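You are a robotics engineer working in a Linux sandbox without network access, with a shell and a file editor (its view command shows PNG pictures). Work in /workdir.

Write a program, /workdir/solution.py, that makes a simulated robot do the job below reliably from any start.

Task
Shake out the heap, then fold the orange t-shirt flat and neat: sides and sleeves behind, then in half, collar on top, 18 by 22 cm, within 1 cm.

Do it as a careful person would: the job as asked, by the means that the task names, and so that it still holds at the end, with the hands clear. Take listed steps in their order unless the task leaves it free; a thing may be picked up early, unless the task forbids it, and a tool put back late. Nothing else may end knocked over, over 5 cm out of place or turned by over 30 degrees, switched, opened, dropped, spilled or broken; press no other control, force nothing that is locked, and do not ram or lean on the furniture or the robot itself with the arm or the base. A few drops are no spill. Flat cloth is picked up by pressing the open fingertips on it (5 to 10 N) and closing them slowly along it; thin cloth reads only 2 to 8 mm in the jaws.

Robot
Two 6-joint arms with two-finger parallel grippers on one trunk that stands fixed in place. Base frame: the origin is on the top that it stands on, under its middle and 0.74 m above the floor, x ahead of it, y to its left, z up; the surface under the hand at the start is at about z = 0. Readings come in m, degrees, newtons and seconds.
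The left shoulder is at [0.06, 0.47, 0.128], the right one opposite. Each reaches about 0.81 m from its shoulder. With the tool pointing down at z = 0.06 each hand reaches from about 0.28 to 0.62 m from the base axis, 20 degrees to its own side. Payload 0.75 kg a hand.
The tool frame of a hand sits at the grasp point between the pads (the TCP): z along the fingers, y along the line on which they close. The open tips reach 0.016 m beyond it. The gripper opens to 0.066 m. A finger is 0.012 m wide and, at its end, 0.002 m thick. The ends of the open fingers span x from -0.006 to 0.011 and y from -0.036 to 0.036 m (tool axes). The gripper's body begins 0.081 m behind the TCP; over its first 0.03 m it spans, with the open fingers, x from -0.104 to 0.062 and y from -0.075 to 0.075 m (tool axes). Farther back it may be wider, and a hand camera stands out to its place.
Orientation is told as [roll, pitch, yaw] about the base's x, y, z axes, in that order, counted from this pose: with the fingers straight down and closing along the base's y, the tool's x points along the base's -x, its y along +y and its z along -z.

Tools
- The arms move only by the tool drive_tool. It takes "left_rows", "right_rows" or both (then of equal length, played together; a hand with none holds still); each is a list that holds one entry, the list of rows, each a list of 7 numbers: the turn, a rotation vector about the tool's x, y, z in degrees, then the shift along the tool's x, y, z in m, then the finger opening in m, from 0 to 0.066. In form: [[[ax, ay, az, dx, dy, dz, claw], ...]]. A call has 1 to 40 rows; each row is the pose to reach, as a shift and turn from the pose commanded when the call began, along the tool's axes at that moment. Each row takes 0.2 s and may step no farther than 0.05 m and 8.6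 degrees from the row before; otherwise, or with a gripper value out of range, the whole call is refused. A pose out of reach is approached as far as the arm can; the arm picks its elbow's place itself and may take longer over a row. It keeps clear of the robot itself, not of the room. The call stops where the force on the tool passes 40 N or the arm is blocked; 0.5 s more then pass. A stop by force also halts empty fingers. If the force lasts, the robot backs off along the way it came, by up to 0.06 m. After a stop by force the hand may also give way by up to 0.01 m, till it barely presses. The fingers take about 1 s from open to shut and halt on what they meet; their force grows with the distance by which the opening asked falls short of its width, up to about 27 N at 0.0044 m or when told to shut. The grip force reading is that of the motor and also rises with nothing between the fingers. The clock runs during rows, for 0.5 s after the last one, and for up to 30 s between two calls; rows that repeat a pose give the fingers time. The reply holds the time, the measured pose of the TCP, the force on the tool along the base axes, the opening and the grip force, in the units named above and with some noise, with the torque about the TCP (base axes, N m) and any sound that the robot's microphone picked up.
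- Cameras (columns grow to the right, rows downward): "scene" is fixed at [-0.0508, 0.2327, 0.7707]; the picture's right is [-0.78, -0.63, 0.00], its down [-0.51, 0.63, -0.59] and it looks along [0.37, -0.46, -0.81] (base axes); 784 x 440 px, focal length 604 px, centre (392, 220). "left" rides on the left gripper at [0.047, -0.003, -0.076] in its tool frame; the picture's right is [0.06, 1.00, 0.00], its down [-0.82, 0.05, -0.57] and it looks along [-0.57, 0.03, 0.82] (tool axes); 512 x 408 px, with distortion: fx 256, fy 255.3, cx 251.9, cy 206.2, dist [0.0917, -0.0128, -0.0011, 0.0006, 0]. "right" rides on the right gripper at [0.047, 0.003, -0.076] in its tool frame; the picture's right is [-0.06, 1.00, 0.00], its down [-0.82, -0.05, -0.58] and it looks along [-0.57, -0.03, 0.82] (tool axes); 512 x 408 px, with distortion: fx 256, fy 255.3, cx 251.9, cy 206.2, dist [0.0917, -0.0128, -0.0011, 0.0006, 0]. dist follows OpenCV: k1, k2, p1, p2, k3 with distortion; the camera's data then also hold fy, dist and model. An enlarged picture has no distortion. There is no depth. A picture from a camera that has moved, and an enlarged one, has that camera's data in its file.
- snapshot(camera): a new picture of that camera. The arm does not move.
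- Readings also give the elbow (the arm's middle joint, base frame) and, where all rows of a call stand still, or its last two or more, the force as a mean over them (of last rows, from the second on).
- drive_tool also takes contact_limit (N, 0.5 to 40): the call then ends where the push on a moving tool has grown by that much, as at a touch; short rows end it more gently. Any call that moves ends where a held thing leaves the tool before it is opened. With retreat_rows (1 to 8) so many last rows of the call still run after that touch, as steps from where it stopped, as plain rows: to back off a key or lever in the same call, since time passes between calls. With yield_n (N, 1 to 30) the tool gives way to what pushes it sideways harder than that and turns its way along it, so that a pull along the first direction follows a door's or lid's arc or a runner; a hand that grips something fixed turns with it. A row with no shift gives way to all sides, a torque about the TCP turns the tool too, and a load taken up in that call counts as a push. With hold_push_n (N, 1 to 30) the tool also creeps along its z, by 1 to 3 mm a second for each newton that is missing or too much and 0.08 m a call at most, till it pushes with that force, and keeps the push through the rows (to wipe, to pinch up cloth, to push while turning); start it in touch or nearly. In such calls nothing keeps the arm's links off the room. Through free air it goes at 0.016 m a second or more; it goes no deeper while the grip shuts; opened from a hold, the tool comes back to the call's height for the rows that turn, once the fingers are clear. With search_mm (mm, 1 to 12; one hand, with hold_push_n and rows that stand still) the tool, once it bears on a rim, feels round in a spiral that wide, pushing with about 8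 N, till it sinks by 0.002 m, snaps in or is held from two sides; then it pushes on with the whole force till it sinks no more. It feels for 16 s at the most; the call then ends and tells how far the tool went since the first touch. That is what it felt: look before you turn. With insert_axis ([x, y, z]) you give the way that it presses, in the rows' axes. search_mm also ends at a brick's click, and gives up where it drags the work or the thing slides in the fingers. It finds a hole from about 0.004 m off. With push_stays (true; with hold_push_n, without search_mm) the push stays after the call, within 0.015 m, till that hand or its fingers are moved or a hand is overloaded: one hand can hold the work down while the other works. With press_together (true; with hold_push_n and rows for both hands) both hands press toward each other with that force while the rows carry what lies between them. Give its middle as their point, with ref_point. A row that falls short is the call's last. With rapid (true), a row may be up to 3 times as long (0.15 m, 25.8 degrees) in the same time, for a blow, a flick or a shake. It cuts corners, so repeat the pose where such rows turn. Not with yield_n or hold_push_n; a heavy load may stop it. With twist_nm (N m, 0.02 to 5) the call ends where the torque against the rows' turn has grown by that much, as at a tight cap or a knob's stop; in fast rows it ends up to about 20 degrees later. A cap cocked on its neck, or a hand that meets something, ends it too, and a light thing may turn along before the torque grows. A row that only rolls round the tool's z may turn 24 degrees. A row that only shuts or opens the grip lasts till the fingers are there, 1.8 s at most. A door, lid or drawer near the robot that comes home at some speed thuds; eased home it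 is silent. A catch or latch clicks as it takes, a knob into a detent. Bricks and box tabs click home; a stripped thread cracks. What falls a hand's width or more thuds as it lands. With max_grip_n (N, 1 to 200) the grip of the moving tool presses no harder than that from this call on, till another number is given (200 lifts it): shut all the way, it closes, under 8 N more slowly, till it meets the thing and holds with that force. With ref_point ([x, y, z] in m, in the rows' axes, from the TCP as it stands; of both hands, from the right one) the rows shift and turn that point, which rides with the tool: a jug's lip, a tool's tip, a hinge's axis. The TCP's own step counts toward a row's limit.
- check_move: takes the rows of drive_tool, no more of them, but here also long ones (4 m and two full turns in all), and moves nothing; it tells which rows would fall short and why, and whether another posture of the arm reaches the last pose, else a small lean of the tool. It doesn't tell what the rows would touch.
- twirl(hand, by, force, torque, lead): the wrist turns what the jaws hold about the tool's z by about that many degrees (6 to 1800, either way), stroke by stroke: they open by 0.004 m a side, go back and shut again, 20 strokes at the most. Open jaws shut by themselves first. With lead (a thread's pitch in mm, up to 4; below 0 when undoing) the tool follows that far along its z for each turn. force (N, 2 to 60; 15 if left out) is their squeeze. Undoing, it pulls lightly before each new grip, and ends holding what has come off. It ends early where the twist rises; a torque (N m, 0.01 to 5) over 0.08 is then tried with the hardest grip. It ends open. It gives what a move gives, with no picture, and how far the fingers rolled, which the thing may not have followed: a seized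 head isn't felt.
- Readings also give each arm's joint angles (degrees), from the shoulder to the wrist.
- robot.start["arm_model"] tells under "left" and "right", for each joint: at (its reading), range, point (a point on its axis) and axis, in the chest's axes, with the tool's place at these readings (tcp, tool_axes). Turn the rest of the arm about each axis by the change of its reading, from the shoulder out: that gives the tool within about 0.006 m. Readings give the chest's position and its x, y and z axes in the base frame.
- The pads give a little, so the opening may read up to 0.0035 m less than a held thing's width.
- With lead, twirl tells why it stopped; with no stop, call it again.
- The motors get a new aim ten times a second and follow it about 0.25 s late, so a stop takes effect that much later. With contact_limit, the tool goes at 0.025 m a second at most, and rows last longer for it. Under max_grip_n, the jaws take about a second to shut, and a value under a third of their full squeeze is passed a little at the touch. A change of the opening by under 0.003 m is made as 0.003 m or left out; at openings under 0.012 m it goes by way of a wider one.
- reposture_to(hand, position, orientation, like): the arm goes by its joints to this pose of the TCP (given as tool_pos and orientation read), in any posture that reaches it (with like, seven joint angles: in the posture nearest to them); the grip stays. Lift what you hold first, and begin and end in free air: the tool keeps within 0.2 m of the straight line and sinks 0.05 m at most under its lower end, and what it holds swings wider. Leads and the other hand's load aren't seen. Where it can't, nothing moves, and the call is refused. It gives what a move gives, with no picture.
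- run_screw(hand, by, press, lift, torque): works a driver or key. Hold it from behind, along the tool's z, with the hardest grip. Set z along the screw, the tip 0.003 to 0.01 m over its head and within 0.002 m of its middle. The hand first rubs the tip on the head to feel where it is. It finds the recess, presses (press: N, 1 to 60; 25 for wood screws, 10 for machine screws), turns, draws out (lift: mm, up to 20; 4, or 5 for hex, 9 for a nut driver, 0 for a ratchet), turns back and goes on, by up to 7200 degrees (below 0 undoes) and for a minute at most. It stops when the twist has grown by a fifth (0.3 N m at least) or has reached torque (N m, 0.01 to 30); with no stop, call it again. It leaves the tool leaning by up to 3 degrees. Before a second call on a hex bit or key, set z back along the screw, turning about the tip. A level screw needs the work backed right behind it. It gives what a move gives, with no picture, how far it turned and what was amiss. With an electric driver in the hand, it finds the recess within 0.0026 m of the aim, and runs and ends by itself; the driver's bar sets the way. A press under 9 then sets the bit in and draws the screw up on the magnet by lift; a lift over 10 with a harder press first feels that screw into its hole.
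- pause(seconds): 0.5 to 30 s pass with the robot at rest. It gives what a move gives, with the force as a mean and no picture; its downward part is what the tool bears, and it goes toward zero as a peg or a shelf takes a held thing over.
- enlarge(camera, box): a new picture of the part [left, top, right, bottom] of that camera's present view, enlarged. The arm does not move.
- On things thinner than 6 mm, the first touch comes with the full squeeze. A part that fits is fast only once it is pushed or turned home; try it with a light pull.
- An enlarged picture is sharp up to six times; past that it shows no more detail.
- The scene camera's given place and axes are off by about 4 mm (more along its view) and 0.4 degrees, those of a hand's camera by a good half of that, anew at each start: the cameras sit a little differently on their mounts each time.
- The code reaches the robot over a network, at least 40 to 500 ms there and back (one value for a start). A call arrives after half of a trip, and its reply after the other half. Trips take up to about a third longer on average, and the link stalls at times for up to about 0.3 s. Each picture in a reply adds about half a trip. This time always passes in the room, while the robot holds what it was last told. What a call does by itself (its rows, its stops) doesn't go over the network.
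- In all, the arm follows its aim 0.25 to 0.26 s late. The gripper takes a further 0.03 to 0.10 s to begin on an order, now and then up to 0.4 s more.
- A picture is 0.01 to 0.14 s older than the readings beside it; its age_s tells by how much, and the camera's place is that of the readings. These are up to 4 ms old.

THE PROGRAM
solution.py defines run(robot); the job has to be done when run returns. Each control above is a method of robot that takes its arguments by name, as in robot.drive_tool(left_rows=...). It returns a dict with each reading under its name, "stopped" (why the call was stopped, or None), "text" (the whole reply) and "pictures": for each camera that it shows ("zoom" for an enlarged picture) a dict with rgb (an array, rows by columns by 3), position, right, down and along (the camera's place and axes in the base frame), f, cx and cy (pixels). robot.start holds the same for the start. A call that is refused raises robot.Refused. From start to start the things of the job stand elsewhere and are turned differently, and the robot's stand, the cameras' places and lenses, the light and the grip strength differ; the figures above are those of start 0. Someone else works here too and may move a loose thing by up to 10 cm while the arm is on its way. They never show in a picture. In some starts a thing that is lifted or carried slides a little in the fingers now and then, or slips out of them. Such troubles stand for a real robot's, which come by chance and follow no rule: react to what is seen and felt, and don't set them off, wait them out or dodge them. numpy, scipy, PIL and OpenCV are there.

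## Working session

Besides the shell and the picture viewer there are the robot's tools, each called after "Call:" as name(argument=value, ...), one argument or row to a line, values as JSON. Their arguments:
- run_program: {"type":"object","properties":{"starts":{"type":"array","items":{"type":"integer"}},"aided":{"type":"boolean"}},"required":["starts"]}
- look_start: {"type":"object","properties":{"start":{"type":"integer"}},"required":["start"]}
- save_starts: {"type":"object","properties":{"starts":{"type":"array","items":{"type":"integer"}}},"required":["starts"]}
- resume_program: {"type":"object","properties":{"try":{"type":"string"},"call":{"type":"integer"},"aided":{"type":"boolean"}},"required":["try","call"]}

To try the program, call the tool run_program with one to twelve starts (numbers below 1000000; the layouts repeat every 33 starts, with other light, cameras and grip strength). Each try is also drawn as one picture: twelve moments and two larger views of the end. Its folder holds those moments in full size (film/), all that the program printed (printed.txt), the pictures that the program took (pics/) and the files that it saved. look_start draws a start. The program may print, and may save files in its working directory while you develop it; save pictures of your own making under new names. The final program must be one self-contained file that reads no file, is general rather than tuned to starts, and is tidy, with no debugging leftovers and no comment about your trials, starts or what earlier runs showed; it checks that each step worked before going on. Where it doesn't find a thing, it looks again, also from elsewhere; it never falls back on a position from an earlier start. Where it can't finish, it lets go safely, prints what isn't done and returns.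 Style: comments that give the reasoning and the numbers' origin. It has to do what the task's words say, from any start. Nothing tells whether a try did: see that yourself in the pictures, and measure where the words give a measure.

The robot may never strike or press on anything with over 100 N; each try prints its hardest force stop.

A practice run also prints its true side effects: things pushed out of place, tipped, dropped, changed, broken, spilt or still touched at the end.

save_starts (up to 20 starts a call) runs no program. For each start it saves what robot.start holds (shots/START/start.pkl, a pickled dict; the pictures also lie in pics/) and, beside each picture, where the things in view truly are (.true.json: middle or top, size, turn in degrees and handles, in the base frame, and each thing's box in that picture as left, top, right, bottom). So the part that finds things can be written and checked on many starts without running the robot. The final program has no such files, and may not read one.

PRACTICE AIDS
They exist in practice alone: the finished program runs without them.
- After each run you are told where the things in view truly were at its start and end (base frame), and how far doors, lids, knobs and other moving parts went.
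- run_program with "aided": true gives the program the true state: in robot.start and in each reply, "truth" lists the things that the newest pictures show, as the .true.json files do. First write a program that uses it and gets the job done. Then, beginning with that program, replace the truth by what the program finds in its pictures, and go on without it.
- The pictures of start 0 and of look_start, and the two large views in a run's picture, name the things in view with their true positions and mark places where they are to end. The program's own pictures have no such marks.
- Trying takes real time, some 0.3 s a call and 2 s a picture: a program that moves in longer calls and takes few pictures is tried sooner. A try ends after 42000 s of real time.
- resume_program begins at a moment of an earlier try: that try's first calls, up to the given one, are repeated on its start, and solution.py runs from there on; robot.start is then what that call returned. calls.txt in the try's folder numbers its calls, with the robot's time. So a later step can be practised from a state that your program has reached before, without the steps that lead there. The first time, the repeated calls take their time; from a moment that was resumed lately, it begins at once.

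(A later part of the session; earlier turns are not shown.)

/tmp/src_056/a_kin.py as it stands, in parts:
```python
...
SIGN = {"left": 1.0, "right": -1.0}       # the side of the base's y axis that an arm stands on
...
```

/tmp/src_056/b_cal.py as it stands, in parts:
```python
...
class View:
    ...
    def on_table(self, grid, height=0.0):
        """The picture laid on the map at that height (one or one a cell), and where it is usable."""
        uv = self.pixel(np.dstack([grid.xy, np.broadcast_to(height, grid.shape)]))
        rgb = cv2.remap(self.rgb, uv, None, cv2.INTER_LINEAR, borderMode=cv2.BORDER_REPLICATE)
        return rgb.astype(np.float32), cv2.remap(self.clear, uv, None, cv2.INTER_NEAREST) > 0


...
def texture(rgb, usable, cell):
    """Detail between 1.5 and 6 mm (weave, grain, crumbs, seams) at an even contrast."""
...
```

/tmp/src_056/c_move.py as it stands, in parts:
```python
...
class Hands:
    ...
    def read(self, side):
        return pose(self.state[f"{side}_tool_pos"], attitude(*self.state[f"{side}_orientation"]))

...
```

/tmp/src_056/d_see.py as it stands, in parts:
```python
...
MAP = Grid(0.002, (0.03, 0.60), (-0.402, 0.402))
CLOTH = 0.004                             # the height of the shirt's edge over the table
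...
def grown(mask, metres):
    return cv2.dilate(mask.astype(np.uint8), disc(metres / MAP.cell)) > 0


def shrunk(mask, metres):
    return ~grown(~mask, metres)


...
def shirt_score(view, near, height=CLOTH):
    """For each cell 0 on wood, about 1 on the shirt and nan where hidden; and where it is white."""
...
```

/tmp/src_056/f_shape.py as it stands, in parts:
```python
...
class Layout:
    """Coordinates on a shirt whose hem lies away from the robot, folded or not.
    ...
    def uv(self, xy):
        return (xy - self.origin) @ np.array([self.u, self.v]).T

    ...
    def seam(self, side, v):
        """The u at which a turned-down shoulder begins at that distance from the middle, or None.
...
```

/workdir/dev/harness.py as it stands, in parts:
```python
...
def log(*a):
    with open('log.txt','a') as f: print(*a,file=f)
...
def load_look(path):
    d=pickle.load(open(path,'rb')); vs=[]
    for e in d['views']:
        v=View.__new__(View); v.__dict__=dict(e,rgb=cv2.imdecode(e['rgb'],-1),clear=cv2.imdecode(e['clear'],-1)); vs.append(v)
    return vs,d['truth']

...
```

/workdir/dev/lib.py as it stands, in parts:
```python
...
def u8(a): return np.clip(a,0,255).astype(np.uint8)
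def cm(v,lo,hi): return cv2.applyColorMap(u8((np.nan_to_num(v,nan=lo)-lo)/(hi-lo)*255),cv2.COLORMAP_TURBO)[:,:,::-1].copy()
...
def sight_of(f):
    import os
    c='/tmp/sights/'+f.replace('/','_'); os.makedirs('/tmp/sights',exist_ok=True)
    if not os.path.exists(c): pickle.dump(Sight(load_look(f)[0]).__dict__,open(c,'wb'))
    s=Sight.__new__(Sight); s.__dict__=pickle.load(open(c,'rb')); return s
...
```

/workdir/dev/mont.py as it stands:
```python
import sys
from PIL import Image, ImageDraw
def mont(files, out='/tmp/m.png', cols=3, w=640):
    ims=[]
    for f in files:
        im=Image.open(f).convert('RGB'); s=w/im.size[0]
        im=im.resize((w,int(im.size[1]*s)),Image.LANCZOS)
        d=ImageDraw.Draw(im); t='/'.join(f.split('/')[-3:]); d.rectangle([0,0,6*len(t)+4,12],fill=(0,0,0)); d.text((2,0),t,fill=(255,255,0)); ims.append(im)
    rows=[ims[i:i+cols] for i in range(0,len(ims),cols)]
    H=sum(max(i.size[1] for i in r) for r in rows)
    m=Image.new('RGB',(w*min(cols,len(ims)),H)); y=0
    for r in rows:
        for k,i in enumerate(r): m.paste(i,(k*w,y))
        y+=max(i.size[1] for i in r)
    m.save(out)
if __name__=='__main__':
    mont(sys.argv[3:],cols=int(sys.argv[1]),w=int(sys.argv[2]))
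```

```bash
cd /workdir; grep -E 'STEP|PINCH|MOVED|CARRY' runs/057_start130/log.txt | cut -c1-200; ls runs/057_start130; cat > dev/midv.py <<'E'
import sys,os; sys.path.insert(0,'/workdir/dev')
from lib import *
ims=[]
for f in sys.argv[1:]:
    look=max(x for x in glob.glob(os.path.dirname(f)+'/look*.pkl') if os.path.basename(x)[4:7]<os.path.basename(f)[3:6])
    S=sight_of(look); c,_=cv2.findContours(S.mask.astype(np.uint8),cv2.RETR_EXTERNAL,cv2.CHAIN_APPROX_NONE)
    vs=load_look(f)[0]
    for kind in (0,1):
      for v in vs:
        if kind==0: rgb,ok=v.on_table(MAP,CLOTH); im=u8(rgb*ok[...,None])
        else: im=cm(shirt_score(v,grown(S.mask,0.01))[0],-0.2,1.2)
        for k in c: im[k[::3,0,1],k[::3,0,0]]=(0,0,255) if kind==0 else (255,255,255)
        ims.append(im[:220,50:350])
rows=[np.hstack(ims[i:i+6]) for i in range(0,len(ims),6)]
cv2.imwrite('/tmp/m.png',np.vstack(rows)[:,:,::-1])
E
python3 dev/midv.py runs/057_start130/mid*.pkl; cp /tmp/m.png /tmp/m2.png; python3 dev/mont.py 3 600 runs/057_start130/look*.png
```

```text
STEP open_collar half 0.157 len 0.294 crooked 0.004 at [0.521 0.016] turn -2.2 over 0.057 0.097 size [0.403 0.284] white 258 rect [0.292 0.468]
MOVED False 
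PINCH True [0.0022, 0.0032]
STEP stretch half 0.161 len 0.286 crooked 0.084 at [0.487 0.019] turn -15.1 over 0.091 0.049 size [0.383 0.244] white 239 rect [0.264 0.46 ]
MOVED False 
PINCH True [0.0022, 0.0029]
CARRY True 
STEP stretch half 0.157 len 0.313 crooked 0.082 at [0.518 0.016] turn -16.2 over 0.089 0.035 size [0.372 0.252] white 193 rect [0.263 0.476]
calls.txt
film
film.png
log.txt
look042_open_collar.pkl
look042_open_collar.png
look074_stretch.pkl
look074_stretch.png
look100_stretch.pkl
look100_stretch.png
mid054_right_2.pkl
mid058_right_3.pkl
moves.pkl
pics
printed.txt
solution.py
state
```

View /tmp/m.png

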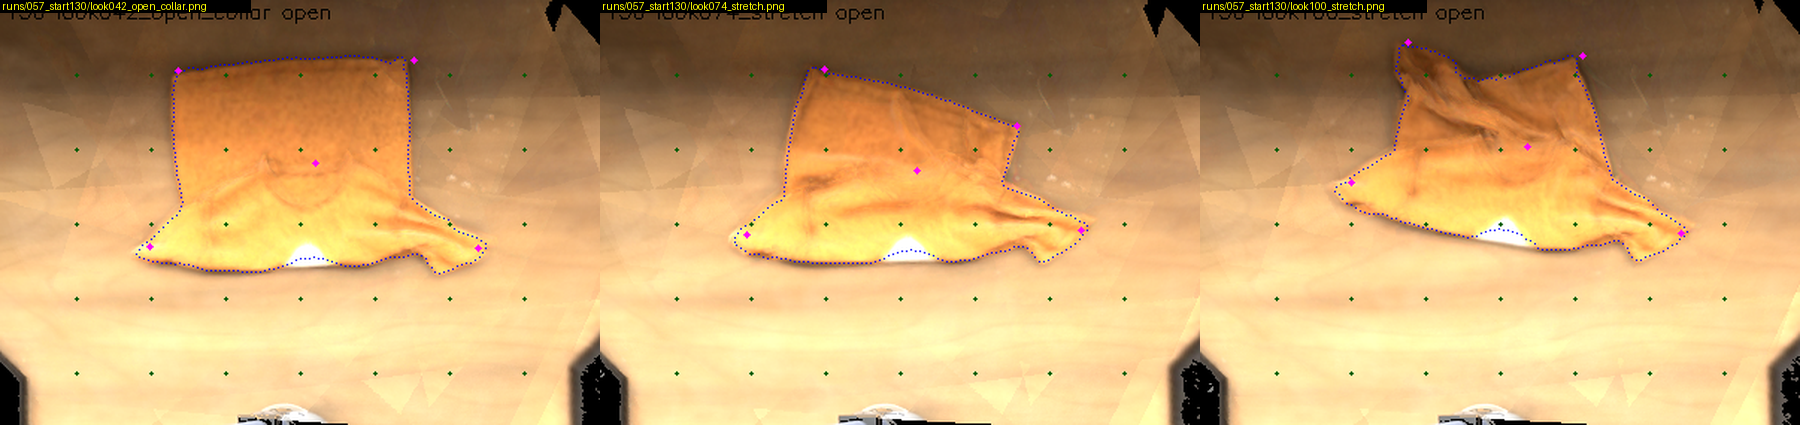

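View /tmp/m2.png

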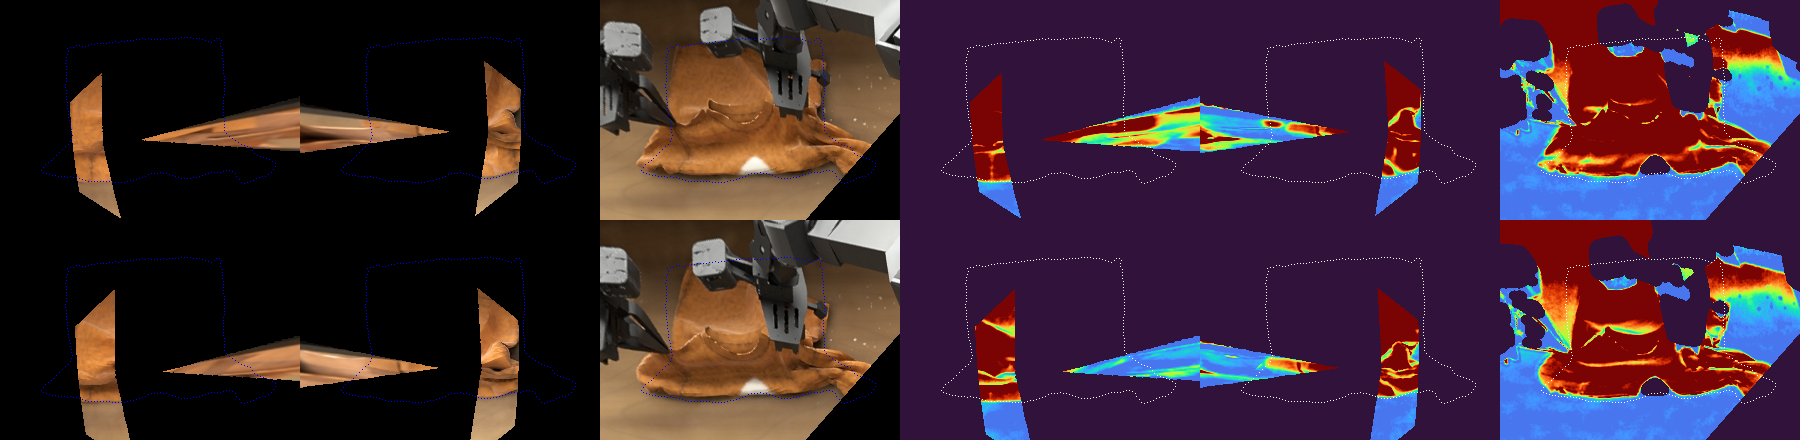

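```bash
cd /workdir; python3 - <<'E'
import sys; sys.path.insert(0,'dev')
from lib import *
rows=[]
for f in sorted(glob.glob('runs/057_start130/mid*.pkl')):
    vs=load_look(f)[0]; rows.append(np.hstack([v.rgb[:408] for v in vs]))
cv2.imwrite('/tmp/m.png',np.vstack(rows)[:,:,::-1])
E
sed -n '/^#4[3-9] /,/^#6[2] /p' runs/057_start130/log.txt | cut -c1-170 | grep -v snapshot | head -60
```

```text
#43 drive_tool rows=7 {} t=71.5 real=11/62 stopped=None
    l tips [207.658 313.916 336.279] off [ 5.8 -1.1 -1.4] F [3.8, -5.1, 6.2] w 0.0659 0.0 lag [ 1.  -1.3  0.7  0.1 -0.2  1.3]
    r tips [ 199.726 -289.117  335.371] off [ 1.9  1.6 -2.4] F [3.5, 3.7, 4.0] w 0.0659 0.1 lag [ 0.1 -0.8  0.1  0.1 -0.2  0.3]
#44 drive_tool rows=10 {} t=74.2 real=5/67 stopped=None
    l tips [340.538 114.643  84.138] off [ 0.5  0.7 -3.9] F [-0.6, -1.3, 3.5] w 0.0454 0.2 lag [ 0.1 -0.6  0.2  0.1 -0.2  0. ]
#45 drive_tool rows=10 {} t=77.0 real=5/72 stopped=None
    r tips [355.019 -94.434  77.4  ] off [-5.9  0.9 -3.3] F [-0.3, 0.7, 3.1] w 0.0457 0.1 lag [-0.8 -0.1 -0.4  0.7 -0.1 -0.9]
#46 drive_tool rows=3 {} t=78.3 real=3/75 stopped=None
    l tips [339.09  113.8    32.382] off [-1.  -0.2 -3.6] F [-0.1, -1.9, 3.5] w 0.0454 0.1 lag [ 0.1 -0.7  0.4 -0.4 -0.5  0.4]
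    r tips [357.948 -95.044  26.137] off [-3.   0.3 -2.6] F [0.3, 0.7, 3.1] w 0.0457 0.1 lag [-0.4 -0.3 -0.1  0.4 -0.2 -0.5]
#47 drive_tool rows=1 {} t=79.3 real=5/80 stopped=None
    l tips [340.    115.149  14.122] off [-1.   1.  -3.6] F [0.7, -1.2, 4.0] w 0.0454 0.1 lag [-0.1 -0.6  0.3  0.3 -0.6 -0.1]
    r tips [360.994 -95.411   7.554] off [-2.9  0.3 -1.8] F [0.7, 1.7, 3.5] w 0.0457 0.6 lag [-0.4 -0.2  0.1  0.6 -0.3 -0.7]
#48 drive_tool rows=1 {} t=80.5 real=17/97 stopped=None
    l tips [340.541 115.465   7.811] off [-0.5  2.5 -3.8] F [0.4, -0.1, 3.8] w 0.0454 0.0 lag [ 0.  -0.5  0.1  0.5 -0.4 -0.3]
    r tips [361.932 -94.165   5.847] off [-1.9  1.5  3.3] F [-3.7, -2.9, 11.2] w 0.0457 0.3 lag [-0.3  0.3  0.2  0.2 -0.5 -0.6]
MOVED False 
#50 drive_tool rows=7 {'max_grip_n': 25} t=89.2 real=98/200 stopped=None
    l tips [339.083 115.673   5.124] off [-2.   2.7 -6.5] F [-0.8, 1.4, 1.9] w 0.0022 29.5 lag [ 0.  -0.7 -0.3 -0.1 -0.   0.2]
    r tips [363.884 -93.038   5.824] off [0.1 2.6 3.3] F [-0.3, -0.5, 8.9] w 0.0032 28.8 lag [-0.1  0.1  0.3 -0.3 -0.2  0.1]
PINCH True [0.0022, 0.0032]
#51 drive_tool rows=3 {} t=90.9 real=16/216 stopped=None
    l tips [314.084 119.419  47.374] off [ -4.1   5.8 -16.3] F [-0.8, -0.5, -4.3] w 0.0022 28.6 lag [-0.1 -1.7 -0.7  0.5  0.  -0.2]
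    r tips [ 337.203 -100.113   53.353] off [ -0.6  -3.3 -12.9] F [6.5, 6.5, -2.7] w 0.0032 29.0 lag [ 0.3 -1.6  0.1 -0.1 -0.4  0.5]
#55 drive_tool rows=2 {} t=93.2 real=11/238 stopped=None
    l tips [286.107 114.813  71.443] off [  0.7   1.7 -10.6] F [5.4, -6.1, -1.4] w 0.0022 28.5 lag [ 0.2 -1.5  0.1  0.2  0.   0.2]
    r tips [ 304.445 -100.395   70.129] off [  1.2  -1.5 -11.9] F [5.4, 7.0, -1.6] w 0.0032 28.9 lag [ 0.4 -1.7  0.3 -0.4 -0.1  0.5]
#59 drive_tool rows=5 {} t=96.2 real=21/271 stopped=None
    l tips [338.43  117.247  18.887] off [ -2.6   4.3 -12.7] F [5.3, -5.5, -2.9] w 0.0022 28.5 lag [ 0.2 -1.4 -0.4 -0.5 -0.1  0.7]
    r tips [357.436 -97.516  14.795] off [-6.4 -1.9 -7.7] F [-6.7, -2.7, 2.5] w 0.0032 28.9 lag [-0.5 -0.5 -0.7  0.5 -0.  -0.8]
#60 drive_tool rows=1 {} t=97.6 real=15/286 stopped=None
    l tips [338.432 118.271  18.53 ] off [ -2.6   5.3 -13.1] F [4.1, -3.4, -1.6] w 0.0299 0.0 lag [ 0.2 -1.4 -0.4 -0.1 -0.2  0.2]
    r tips [359.066 -97.807  14.396] off [-4.7 -2.1 -8.1] F [-5.0, -3.6, 2.0] w 0.0302 0.0 lag [-0.4 -0.6 -0.6  0.4  0.2 -0.5]
#61 drive_tool rows=3 {} t=98.9 real=14/300 stopped=None
    l tips [339.909 115.78  103.1  ] off [ -1.1   2.8 -18.5] F [-0.1, 0.3, -4.9] w 0.0299 0.0 lag [ 0.  -2.  -0.4  0.4  0.  -0.2]
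    r tips [361.662 -98.154  93.766] off [ -2.1  -2.5 -18.7] F [-0.3, 0.4, -4.4] w 0.0302 0.1 lag [ 0.1 -2.  -0.3 -0.2 -0.2  0.8]
#62 drive_tool rows=9 {} t=101.5 real=3/303 stopped=None
```

View /tmp/m.png

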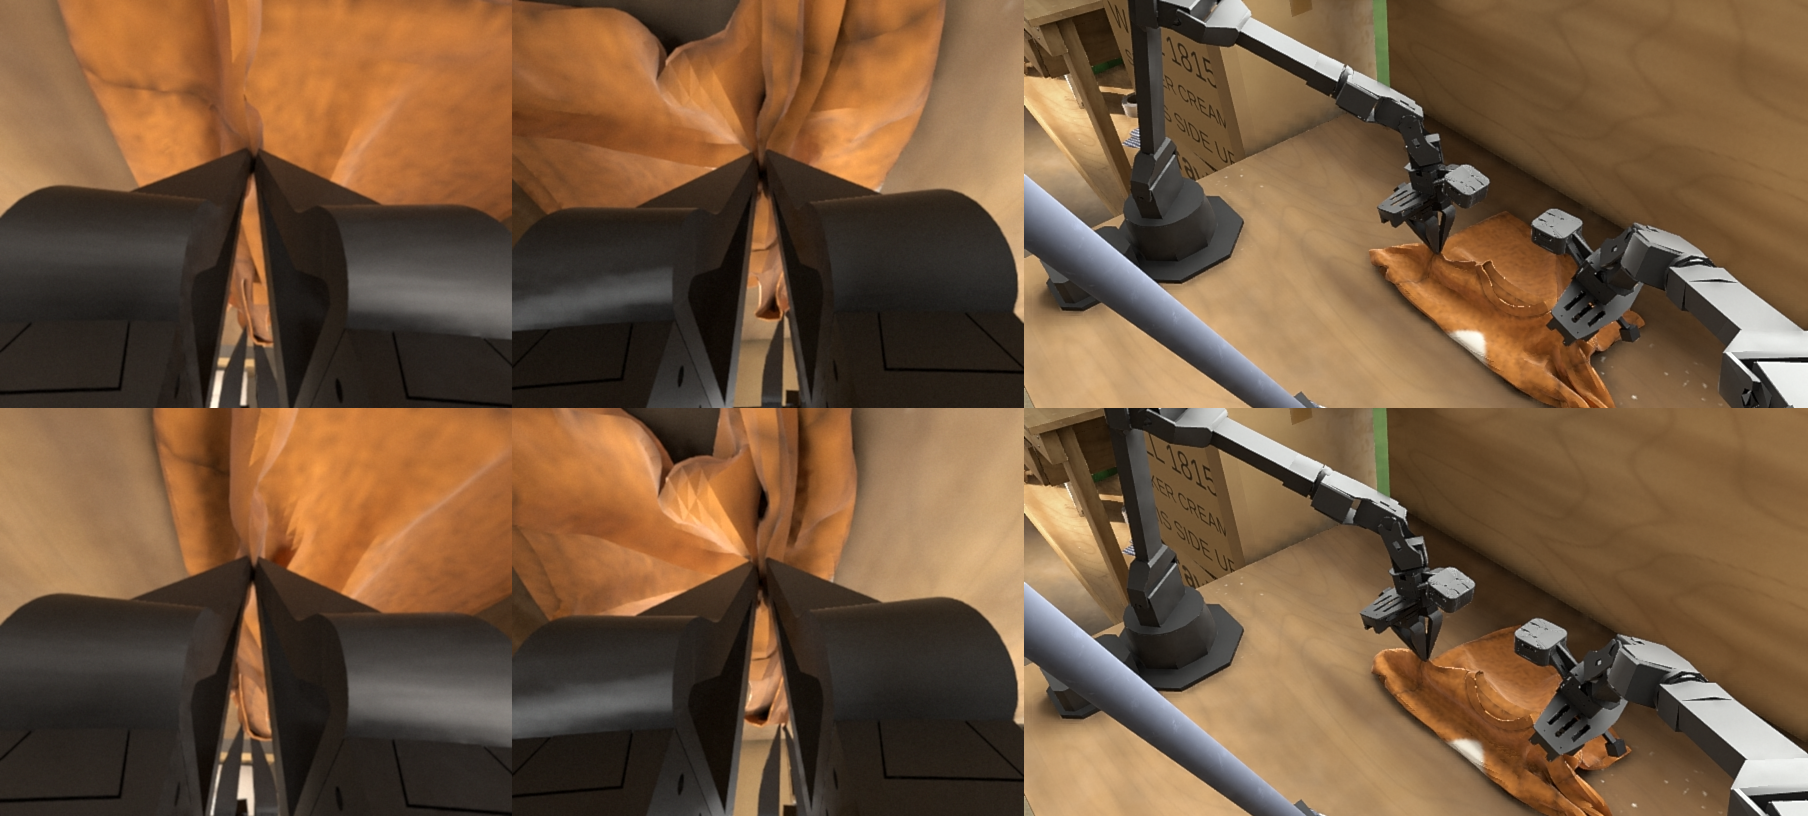

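```bash
cd /workdir; cat > dev/caught.py <<'E'
import sys,os; sys.path.insert(0,'/workdir/dev')
from lib import *
ims=[]
for f in sys.argv[1:]:
    look=max(x for x in glob.glob(os.path.dirname(f)+'/look*.pkl') if os.path.basename(x)[4:7]<os.path.basename(f)[3:6])
    S=sight_of(look); L=Layout(S); old=load_look(look)[0]
    d,w=np.sum([texture(*v.on_table(MAP,CLOTH),MAP.cell) for v in old],0); mosaic=(d/np.maximum(w,1)).astype(np.float32)
    u,v=np.moveaxis(L.uv(MAP.xy),-1,0); row=[cm(mosaic,-1.5,1.5)[20:150,100:300]]
    for view in load_look(f)[0][:2]:
        new,wt=texture(*view.on_table(MAP,CLOTH),MAP.cell); seam=L.seam(view.camera,0.105)
        for lim in (0.0,-0.01,-0.02):
            zone=shrunk(S.mask,0.008)&(u<seam+lim)&(wt>0)&(SIGN[view.camera]*v>0.06)
            r,c=np.nonzero(zone); span=6
            t=new[r,c]; sc=np.array([[np.corrcoef(t,mosaic[r+i,c+j])[0,1] for j in range(-span,span+1)] for i in range(-span,span+1)])
            print(os.path.basename(f),view.camera,lim,'cm2 %.0f'%(zone.sum()*0.04),'best %.2f'%sc.max(),np.subtract(np.unravel_index(sc.argmax(),sc.shape),span)*2,'sd %.2f'%sc.std())
        row.append(cm(new*zone,-1.5,1.5)[20:150,100:300])
    ims.append(np.hstack(row))
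cv2.imwrite('/tmp/m.png',cv2.resize(np.vstack(ims),None,fx=3,fy=3,interpolation=cv2.INTER_NEAREST)[:,:,::-1])
E
python3 dev/caught.py runs/057_start130/mid*.pkl; cat dev/opens.py; python3 - <<'E'
import re,glob
for d in sorted(glob.glob('/workdir/runs/0[345]*_start*')):
    try: t=open(d+'/log.txt').read()
    except: continue
    S=[(m.start(),m[1],m[0]) for m in re.finditer(r'^STEP (\w+) half (\S+) len (\S+) crooked (\S+)',t,re.M)]
    for (a,n,l),(b,n2,l2) in zip(S,S[1:]):
        if n=='open_collar':
            print(d[14:],re.findall(r'PINCH \w+ (\[.*?\])',t[a:b]),re.findall(r'CARRY (\w+)',t[a:b]),'->',l2[5:])
E
```

```text
mid054_right_2.pkl left 0.0 cm2 33 best 0.41 [-8 -8] sd 0.13
mid054_right_2.pkl left -0.01 cm2 28 best 0.43 [-8 -8] sd 0.15
mid054_right_2.pkl left -0.02 cm2 22 best 0.45 [ -6 -10] sd 0.16
mid054_right_2.pkl right 0.0 cm2 38 best 0.22 [-6 12] sd 0.11
mid054_right_2.pkl right -0.01 cm2 32 best 0.24 [-8 12] sd 0.11
mid054_right_2.pkl right -0.02 cm2 26 best 0.23 [-10  12] sd 0.13
mid058_right_3.pkl left 0.0 cm2 41 best 0.23 [-4  4] sd 0.07
mid058_right_3.pkl left -0.01 cm2 34 best 0.25 [-4  4] sd 0.08
mid058_right_3.pkl left -0.02 cm2 27 best 0.22 [-4  4] sd 0.08
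mid058_right_3.pkl right 0.0 cm2 31 best 0.12 [ 4 -8] sd 0.07
mid058_right_3.pkl right -0.01 cm2 24 best 0.19 [-12 -12] sd 0.11
mid058_right_3.pkl right -0.02 cm2 18 best 0.32 [-10 -10] sd 0.12
import sys,re,glob,numpy as np
np.set_printoptions(linewidth=220,suppress=True,precision=3)
for d in sys.argv[1:]:
    txt=open(d+'/log.txt').read(); steps=[m for m in re.finditer(r'^STEP (\w+) half (\S+) len (\S+) crooked \S+ at \[(.*?)\]',txt,re.M)]
    for a,b in zip(steps,steps[1:]):
        if a[1]!='open_collar': continue
        seg=txt[a.end():b.start()]
        calls=re.findall(r'#(\d+) drive_tool rows=(\d+) (\{.*?\}).*\n +l tips \[(.*?)\].* F \[(.*?)\] w (\S+) .*\n +r tips \[(.*?)\].* F \[(.*?)\] w (\S+) ',seg)
        k=next((i for i,c in enumerate(calls) if 'max_grip' in c[2]),None)
        if k is None: continue
        z=lambda c:f"{float(c[3].split()[2]):4.1f}/{float(c[6].split()[2]):4.1f}"
        w=' '.join(f'{float(c[5])*1000:.1f}/{float(c[8])*1000:.1f}' for c in calls[k:k+6] if float(c[5])<0.02)
        print(d[5:].replace('start',''),'z',z(calls[k-1]),z(calls[k]),'Fz',calls[k-1][4].split(',')[2],calls[k-1][7].split(',')[2],'| len',a[3],b[3],f'dx {float(b[4].split()[0])-float(a[4].split()[0]):+.3f}','| w',w)
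045_start52 ['[0.0029, 0.0022]'] ['True'] -> spread_sleeves half 0.157 len 0.422 crooked 0.002
045_start56 ['[0.003, 0.0021]'] ['True'] -> spread_sleeves half 0.157 len 0.429 crooked 0.005
045_start72 ['[0.0026, 0.002]'] ['True'] -> spread_sleeves half 0.159 len 0.429 crooked 0.009
045_start73 ['[0.0022, 0.0019]'] ['True'] -> spread_sleeves half 0.157 len 0.421 crooked 0.003
045_start74 ['[0.0022, 0.0019]'] ['False'] -> stretch half 0.157 len 0.297 crooked 0.004
045_start74 ['[0.0026, 0.0028]'] ['False'] -> stretch half 0.159 len 0.278 crooked 0.006
045_start74 ['[0.0029, 0.0028]'] ['False'] -> stretch half 0.159 len 0.276 crooked 0.024
045_start74 ['[0.0031, 0.0029]'] ['False'] -> stretch half 0.147 len 0.298 crooked 0.016
045_start74 ['[0.0038, 0.0031]'] ['False'] -> stretch half 0.167 len 0.288 crooked 0.070
045_start74 ['[0.0031, 0.0032]'] ['False'] -> stretch half 0.156 len 0.265 crooked 0.014
045_start74 ['[0.0035, 0.0034]'] ['False'] -> stretch half 0.158 len 0.236 crooked 0.022
045_start75 ['[0.0018, 0.0025]'] ['False'] -> stretch half 0.151 len 0.292 crooked 0.013
045_start75 ['[0.0018, 0.0029]'] ['False'] -> stretch half 0.152 len 0.271 crooked 0.013
045_start75 ['[0.0029, 0.004]'] ['False'] -> open_collar half 0.153 len 0.268 crooked 0.008
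045_start75 ['[0.0032, 0.0029]'] ['False'] -> stretch half 0.167 len 0.262 crooked 0.083
045_start75 ['[0.0025, 0.0029]'] ['False'] -> stretch half 0.153 len 0.284 crooked 0.010
045_start75 ['[0.0032, 0.0043]'] ['False'] -> open_collar half 0.153 len 0.280 crooked 0.004
045_start75 ['[0.0036, 0.004]'] ['False'] -> open_collar half 0.153 len 0.273 crooked 0.005
045_start75 ['[0.0032, 0.004]'] ['False'] -> open_collar half 0.153 len 0.267 crooked 0.007
045_start75 ['[0.004, 0.0032]'] ['False'] -> open_collar half 0.153 len 0.263 crooked 0.005
045_start75 ['[0.0047, 0.004]'] ['False'] -> open_collar half 0.152 len 0.259 crooked 0.009
045_start76 ['[0.0019, 0.0022]'] ['True'] -> spread_sleeves half 0.156 len 0.427 crooked 0.008
045_start77 ['[0.0025, 0.0023]'] ['True'] -> spread_sleeves half 0.157 len 0.429 crooked 0.006
045_start78 ['[0.0022, 0.0024]'] ['False'] -> stretch half 0.157 len 0.299 crooked 0.005
045_start78 ['[0.0029, 0.0034]'] ['False'] -> stretch half 0.158 len 0.273 crooked 0.004
045_start78 ['[0.0026, 0.0043]'] ['False'] -> open_collar half 0.157 len 0.280 crooked 0.005
045_start78 [] ['False'] -> open_collar half 0.157 len 0.281 crooked 0.004
045_start78 [] ['False'] -> open_collar half 0.158 len 0.282 crooked 0.005
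045_start78 [] ['False'] -> open_collar half 0.158 len 0.283 crooked 0.005
045_start78 ['[0.0026, 0.0041]'] ['False'] -> open_collar half 0.157 len 0.281 crooked 0.004
045_start79 ['[0.0022, 0.0028]'] ['True'] -> spread_sleeves half 0.157 len 0.429 crooked 0.005
045_start80 ['[0.0019, 0.0022]'] ['False'] -> stretch half 0.158 len 0.298 crooked 0.003
045_start80 ['[0.0021, 0.0027]'] ['False'] -> stretch half 0.156 len 0.279 crooked 0.008
045_start80 ['[0.003, 0.0034]'] ['False'] -> stretch half 0.167 len 0.256 crooked 0.052
045_start80 ['[0.0019, 0.0024]'] ['False'] -> stretch half 0.156 len 0.293 crooked 0.003
045_start80 ['[0.003, 0.0043]'] ['False'] -> open_collar half 0.155 len 0.281 crooked 0.003
045_start80 ['[0.0033, 0.0039]'] ['False'] -> open_collar half 0.155 len 0.280 crooked 0.004
045_start80 ['[0.0029, 0.004]'] ['False'] -> open_collar half 0.155 len 0.274 crooked 0.004
045_start80 ['[0.0045, 0.0029]'] ['False'] -> open_collar half 0.156 len 0.274 crooked 0.006
045_start80 ['[0.0034, 0.0033]'] ['False'] -> stretch half 0.166 len 0.207 crooked 0.069
045_start80 ['[0.0022, 0.0029]'] ['False'] -> stretch half 0.159 len 0.283 crooked 0.005
045_start81 ['[0.0022, 0.0022]'] ['True'] -> spread_sleeves half 0.156 len 0.426 crooked 0.007
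046_start82 ['[0.0022, 0.0024]'] ['True'] -> stretch half 0.151 len 0.306 crooked 0.086
046_start83 ['[0.0024, 0.0024]'] ['True'] -> spread_sleeves half 0.159 len 0.425 crooked 0.007
046_start84 ['[0.0029, 0.0021]'] ['True'] -> spread_sleeves half 0.158 len 0.425 crooked 0.003
046_start85 ['[0.0021, 0.0024]'] ['True'] -> spread_sleeves half 0.158 len 0.422 crooked 0.003
046_start86 ['[0.0024, 0.0024]'] ['True'] -> spread_sleeves half 0.158 len 0.421 crooked 0.005
046_start87 ['[0.0018, 0.003]'] ['True'] -> spread_sleeves half 0.158 len 0.428 crooked 0.006
046_start88 ['[0.0024, 0.0018]'] ['True'] -> spread_sleeves half 0.158 len 0.427 crooked 0.007
046_start89 ['[0.0018, 0.0021]'] ['True'] -> spread_sleeves half 0.157 len 0.421 crooked 0.006
046_start90 ['[0.0021, 0.0029]'] ['True'] -> spread_sleeves half 0.158 len 0.421 crooked 0.005
046_start91 ['[0.0021, 0.0025]'] ['True'] -> spread_sleeves half 0.155 len 0.430 crooked 0.003
046_start92 ['[0.0021, 0.0024]'] ['True'] -> spread_sleeves half 0.158 len 0.424 crooked 0.006
046_start93 ['[0.002, 0.002]'] ['True'] -> spread_sleeves half 0.157 len 0.432 crooked 0.011
050_start100 ['[0.002, 0.0023]'] ['True'] -> spread_sleeves half 0.158 len 0.430 crooked 0.006
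050_start101 ['[0.0022, 0.0019]'] ['True'] -> spread_sleeves half 0.158 len 0.430 crooked 0.003
050_start102 ['[0.002, 0.0024]'] ['True'] -> spread_sleeves half 0.158 len 0.425 crooked 0.005
050_start103 ['[0.0, 0.0025]'] ['False'] -> open_collar half 0.159 len 0.297 crooked 0.004
050_start103 ['[0.0021, 0.0027]'] ['True'] -> spread_sleeves half 0.156 len 0.423 crooked 0.007
050_start104 ['[0.0019, 0.0029]'] ['True'] -> spread_sleeves half 0.158 len 0.428 crooked 0.004
050_start105 ['[0.0027, 0.0023]'] ['True'] -> fail half 0.153 len 0.413 crooked 0.006
050_start106 ['[0.0022, 0.0022]'] ['True'] -> spread_sleeves half 0.159 len 0.423 crooked 0.004
050_start94 ['[0.0022, 0.0026]'] ['True'] -> spread_sleeves half 0.158 len 0.425 crooked 0.007
050_start95 ['[0.0016, 0.0029]'] ['True'] -> spread_sleeves half 0.157 len 0.426 crooked 0.003
050_start96 ['[0.002, 0.0022]'] ['True'] -> spread_sleeves half 0.159 len 0.422 crooked 0.006
050_start97 ['[0.002, 0.002]'] ['True'] -> spread_sleeves half 0.159 len 0.424 crooked 0.004
050_start99 ['[0.002, 0.0027]'] ['True'] -> spread_sleeves half 0.158 len 0.425 crooked 0.004
057_start130 ['[0.0022, 0.0032]'] [] -> stretch half 0.161 len 0.286 crooked 0.084
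```

View /tmp/m.png

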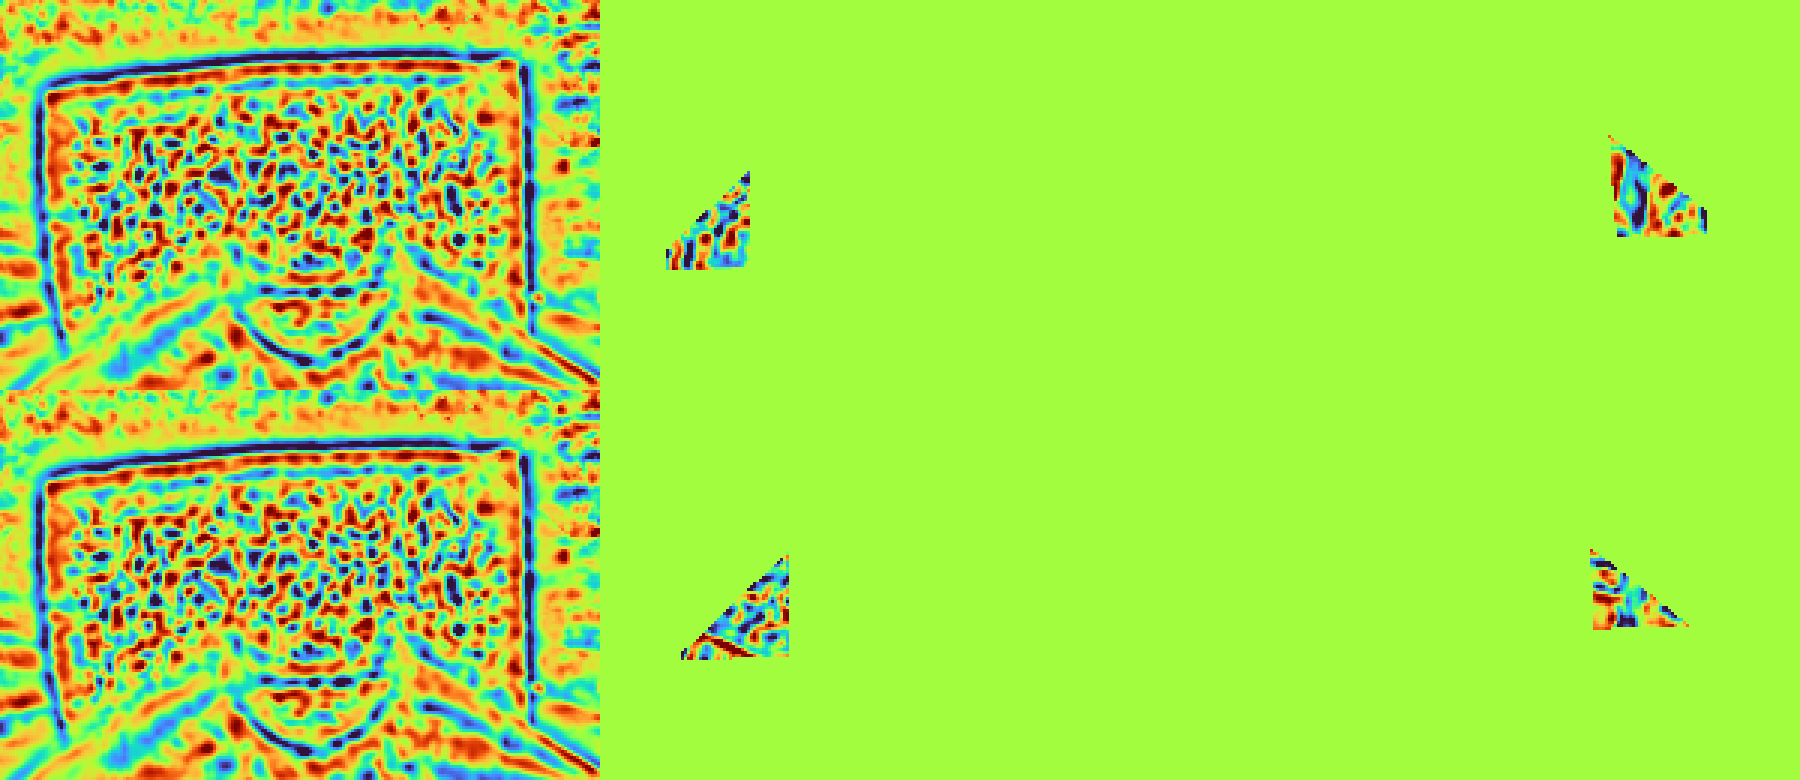

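```bash
cd /workdir; ls runs/046_start82/look*.png runs/051_start110/look*.png | tr '\n' ' '; grep -h STEP runs/046_start82/log.txt runs/051_start110/log.txt | cut -c1-120; python3 dev/mont.py 4 470 $(ls runs/046_start82/look*.png | sed -n 2,5p) $(ls runs/051_start110/look*.png | sed -n 2,9p)
```

```text
runs/046_start82/look015_shake_out.png runs/046_start82/look040_open_collar.png runs/046_start82/look067_stretch.png runs/046_start82/look093_stretch.png runs/046_start82/look119_stretch.png runs/046_start82/look145_spread_sleeves.png runs/046_start82/look171_stretch.png runs/046_start82/look197_pull_shoulders.png runs/046_start82/look223_pull_hem.png runs/046_start82/look249_fold_sidel.png runs/046_start82/look283_fold_sider.png runs/046_start82/look317_fold_half.png runs/046_start82/look351_end.png runs/051_start110/look016_x.png runs/051_start110/look047_x.png runs/051_start110/look079_x.png runs/051_start110/look105_x.png runs/051_start110/look137_x.png runs/051_start110/look165_x.png runs/051_start110/look190_x.png runs/051_start110/look214_x.png runs/051_start110/look238_x.png runs/051_start110/look268_x.png runs/051_start110/look295_x.png runs/051_start110/look322_x.png runs/051_start110/look349_x.png runs/051_start110/look375_x.png runs/051_start110/look401_x.png runs/051_start110/look426_x.png runs/051_start110/look449_x.png runs/051_start110/look475_x.png runs/051_start110/look501_x.png runs/051_start110/look527_x.png runs/051_start110/look553_x.png runs/051_start110/look579_x.png STEP shake_out half 0.073 len 0.234 crooked 0.033 at [ 0.317 -0.036] turn 51.5 over 0.009 0.005 size [0.15  0.223] white
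STEP open_collar half 0.156 len 0.298 crooked 0.005 at [ 0.541 -0.022] turn 1.4 over 0.079 0.083 size [0.401 0.295] whit
STEP stretch half 0.151 len 0.306 crooked 0.086 at [ 0.406 -0.054] turn 1.7 over 0.118 0.045 size [0.346 0.324] white 0 
STEP stretch half 0.142 len 0.342 crooked 0.063 at [0.5   0.001] turn 1.3 over 0.105 0.089 size [0.391 0.347] white 0 re
STEP stretch half 0.147 len 0.368 crooked 0.010 at [ 0.535 -0.017] turn 12.8 over 0.069 0.11 size [0.408 0.364] white 0 
STEP spread_sleeves half 0.151 len 0.401 crooked 0.012 at [ 0.573 -0.008] turn 3.2 over 0.091 0.076 size [0.406 0.401] w
STEP stretch half 0.146 len 0.401 crooked 0.007 at [0.549 0.003] turn -0.3 over 0.098 0.087 size [0.416 0.397] white 0 r
STEP pull_shoulders half 0.148 len 0.422 crooked 0.006 at [0.509 0.022] turn -3.2 over 0.086 0.088 size [0.411 0.415] wh
STEP pull_hem half 0.150 len 0.410 crooked 0.006 at [0.472 0.016] turn -1.8 over 0.084 0.086 size [0.411 0.406] white 0 
STEP fold_sidel half 0.151 len 0.432 crooked 0.004 at [0.53  0.002] turn 0.6 over 0.078 0.084 size [0.407 0.427] white 0
STEP fold_sider half 0.122 len 0.433 crooked 0.003 at [ 0.533 -0.023] turn 0.4 over 0.002 0.085 size [0.3  0.43] white 0
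STEP fold_half half 0.091 len 0.428 crooked 0.005 at [ 0.532 -0.003] turn 2.3 over 0.002 0.018 size [0.188 0.424] white 
STEP end half 0.093 len 0.226 crooked 0.004 at [0.534 0.001] turn 0.0 over 0.004 0.004 size [0.19  0.224] white 1306 rec
STEP x half 0.076 len 0.235 crooked 0.032 at [ 0.371 -0.092] turn 42.5 over 0.009 0.003 size [0.152 0.21 ] white 0 seams
STEP x half 0.159 len 0.302 crooked 0.008 at [ 0.543 -0.024] turn 4.3 over 0.072 0.089 size [0.408 0.291] white 225 seam
STEP x half 0.128 len 0.359 crooked 0.042 at [ 0.425 -0.079] turn 20.9 over 0.085 0.115 size [0.353 0.348] white 0 seams
STEP x half 0.128 len 0.356 crooked 0.067 at [ 0.422 -0.08 ] turn 21.5 over 0.085 0.117 size [0.354 0.347] white 0 seams
STEP x half 0.156 len 0.324 crooked 0.006 at [0.567 0.004] turn -1.2 over 0.096 0.087 size [0.414 0.32 ] white 0 seams [
STEP x half 0.155 len 0.322 crooked 0.004 at [ 0.566 -0.005] turn 0.3 over 0.098 0.09 size [0.413 0.321] white 44 seams 
STEP x half 0.156 len 0.316 crooked 0.004 at [ 0.55  -0.003] turn -0.2 over 0.096 0.086 size [0.414 0.314] white 0 seams
STEP x half 0.156 len 0.312 crooked 0.004 at [ 0.55  -0.004] turn -0.0 over 0.087 0.09 size [0.412 0.308] white 0 seams 
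STEP x half 0.157 len 0.305 crooked 0.003 at [ 0.55  -0.004] turn 0.6 over 0.084 0.092 size [0.412 0.301] white 26 seams
STEP x half 0.157 len 0.318 crooked 0.003 at [ 0.563 -0.004] turn -1.7 over 0.094 0.09 size [0.412 0.316] white 0 seams 
STEP x half 0.157 len 0.323 crooked 0.007 at [0.575 0.004] turn -3.4 over 0.096 0.082 size [0.41  0.319] white 0 seams [
STEP x half 0.156 len 0.319 crooked 0.008 at [0.571 0.003] turn -2.7 over 0.093 0.085 size [0.408 0.315] white 0 seams [
STEP x half 0.157 len 0.316 crooked 0.011 at [0.569 0.004] turn -3.4 over 0.097 0.082 size [0.41  0.313] white 0 seams [
STEP x half 0.156 len 0.314 crooked 0.014 at [0.567 0.005] turn -3.1 over 0.096 0.085 size [0.409 0.312] white 0 seams [
STEP x half 0.156 len 0.306 crooked 0.015 at [0.559 0.002] turn -1.9 over 0.092 0.087 size [0.408 0.306] white 0 seams [
STEP x half 0.159 len 0.316 crooked 0.004 at [ 0.581 -0.003] turn -0.5 over 0.096 0.087 size [0.416 0.315] white 0 seams
STEP x half 0.160 len 0.313 crooked 0.004 at [ 0.567 -0.005] turn 0.1 over 0.094 0.084 size [0.414 0.313] white 48 seams
STEP x half 0.157 len 0.319 crooked 0.004 at [ 0.573 -0.001] turn 0.1 over 0.095 0.09 size [0.414 0.315] white 27 seams 
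STEP x half 0.159 len 0.309 crooked 0.004 at [0.566 0.002] turn -0.9 over 0.093 0.085 size [0.413 0.311] white 17 seams 
STEP x half 0.159 len 0.310 crooked 0.004 at [0.567 0.001] turn -0.5 over 0.094 0.088 size [0.416 0.311] white 24 seams 
STEP x half 0.160 len 0.310 crooked 0.004 at [ 0.566 -0.002] turn -0.1 over 0.095 0.086 size [0.416 0.311] white 0 seams
STEP x half 0.159 len 0.313 crooked 0.004 at [ 0.569 -0.002] turn 0.1 over 0.093 0.083 size [0.413 0.313] white 0 seams 
```

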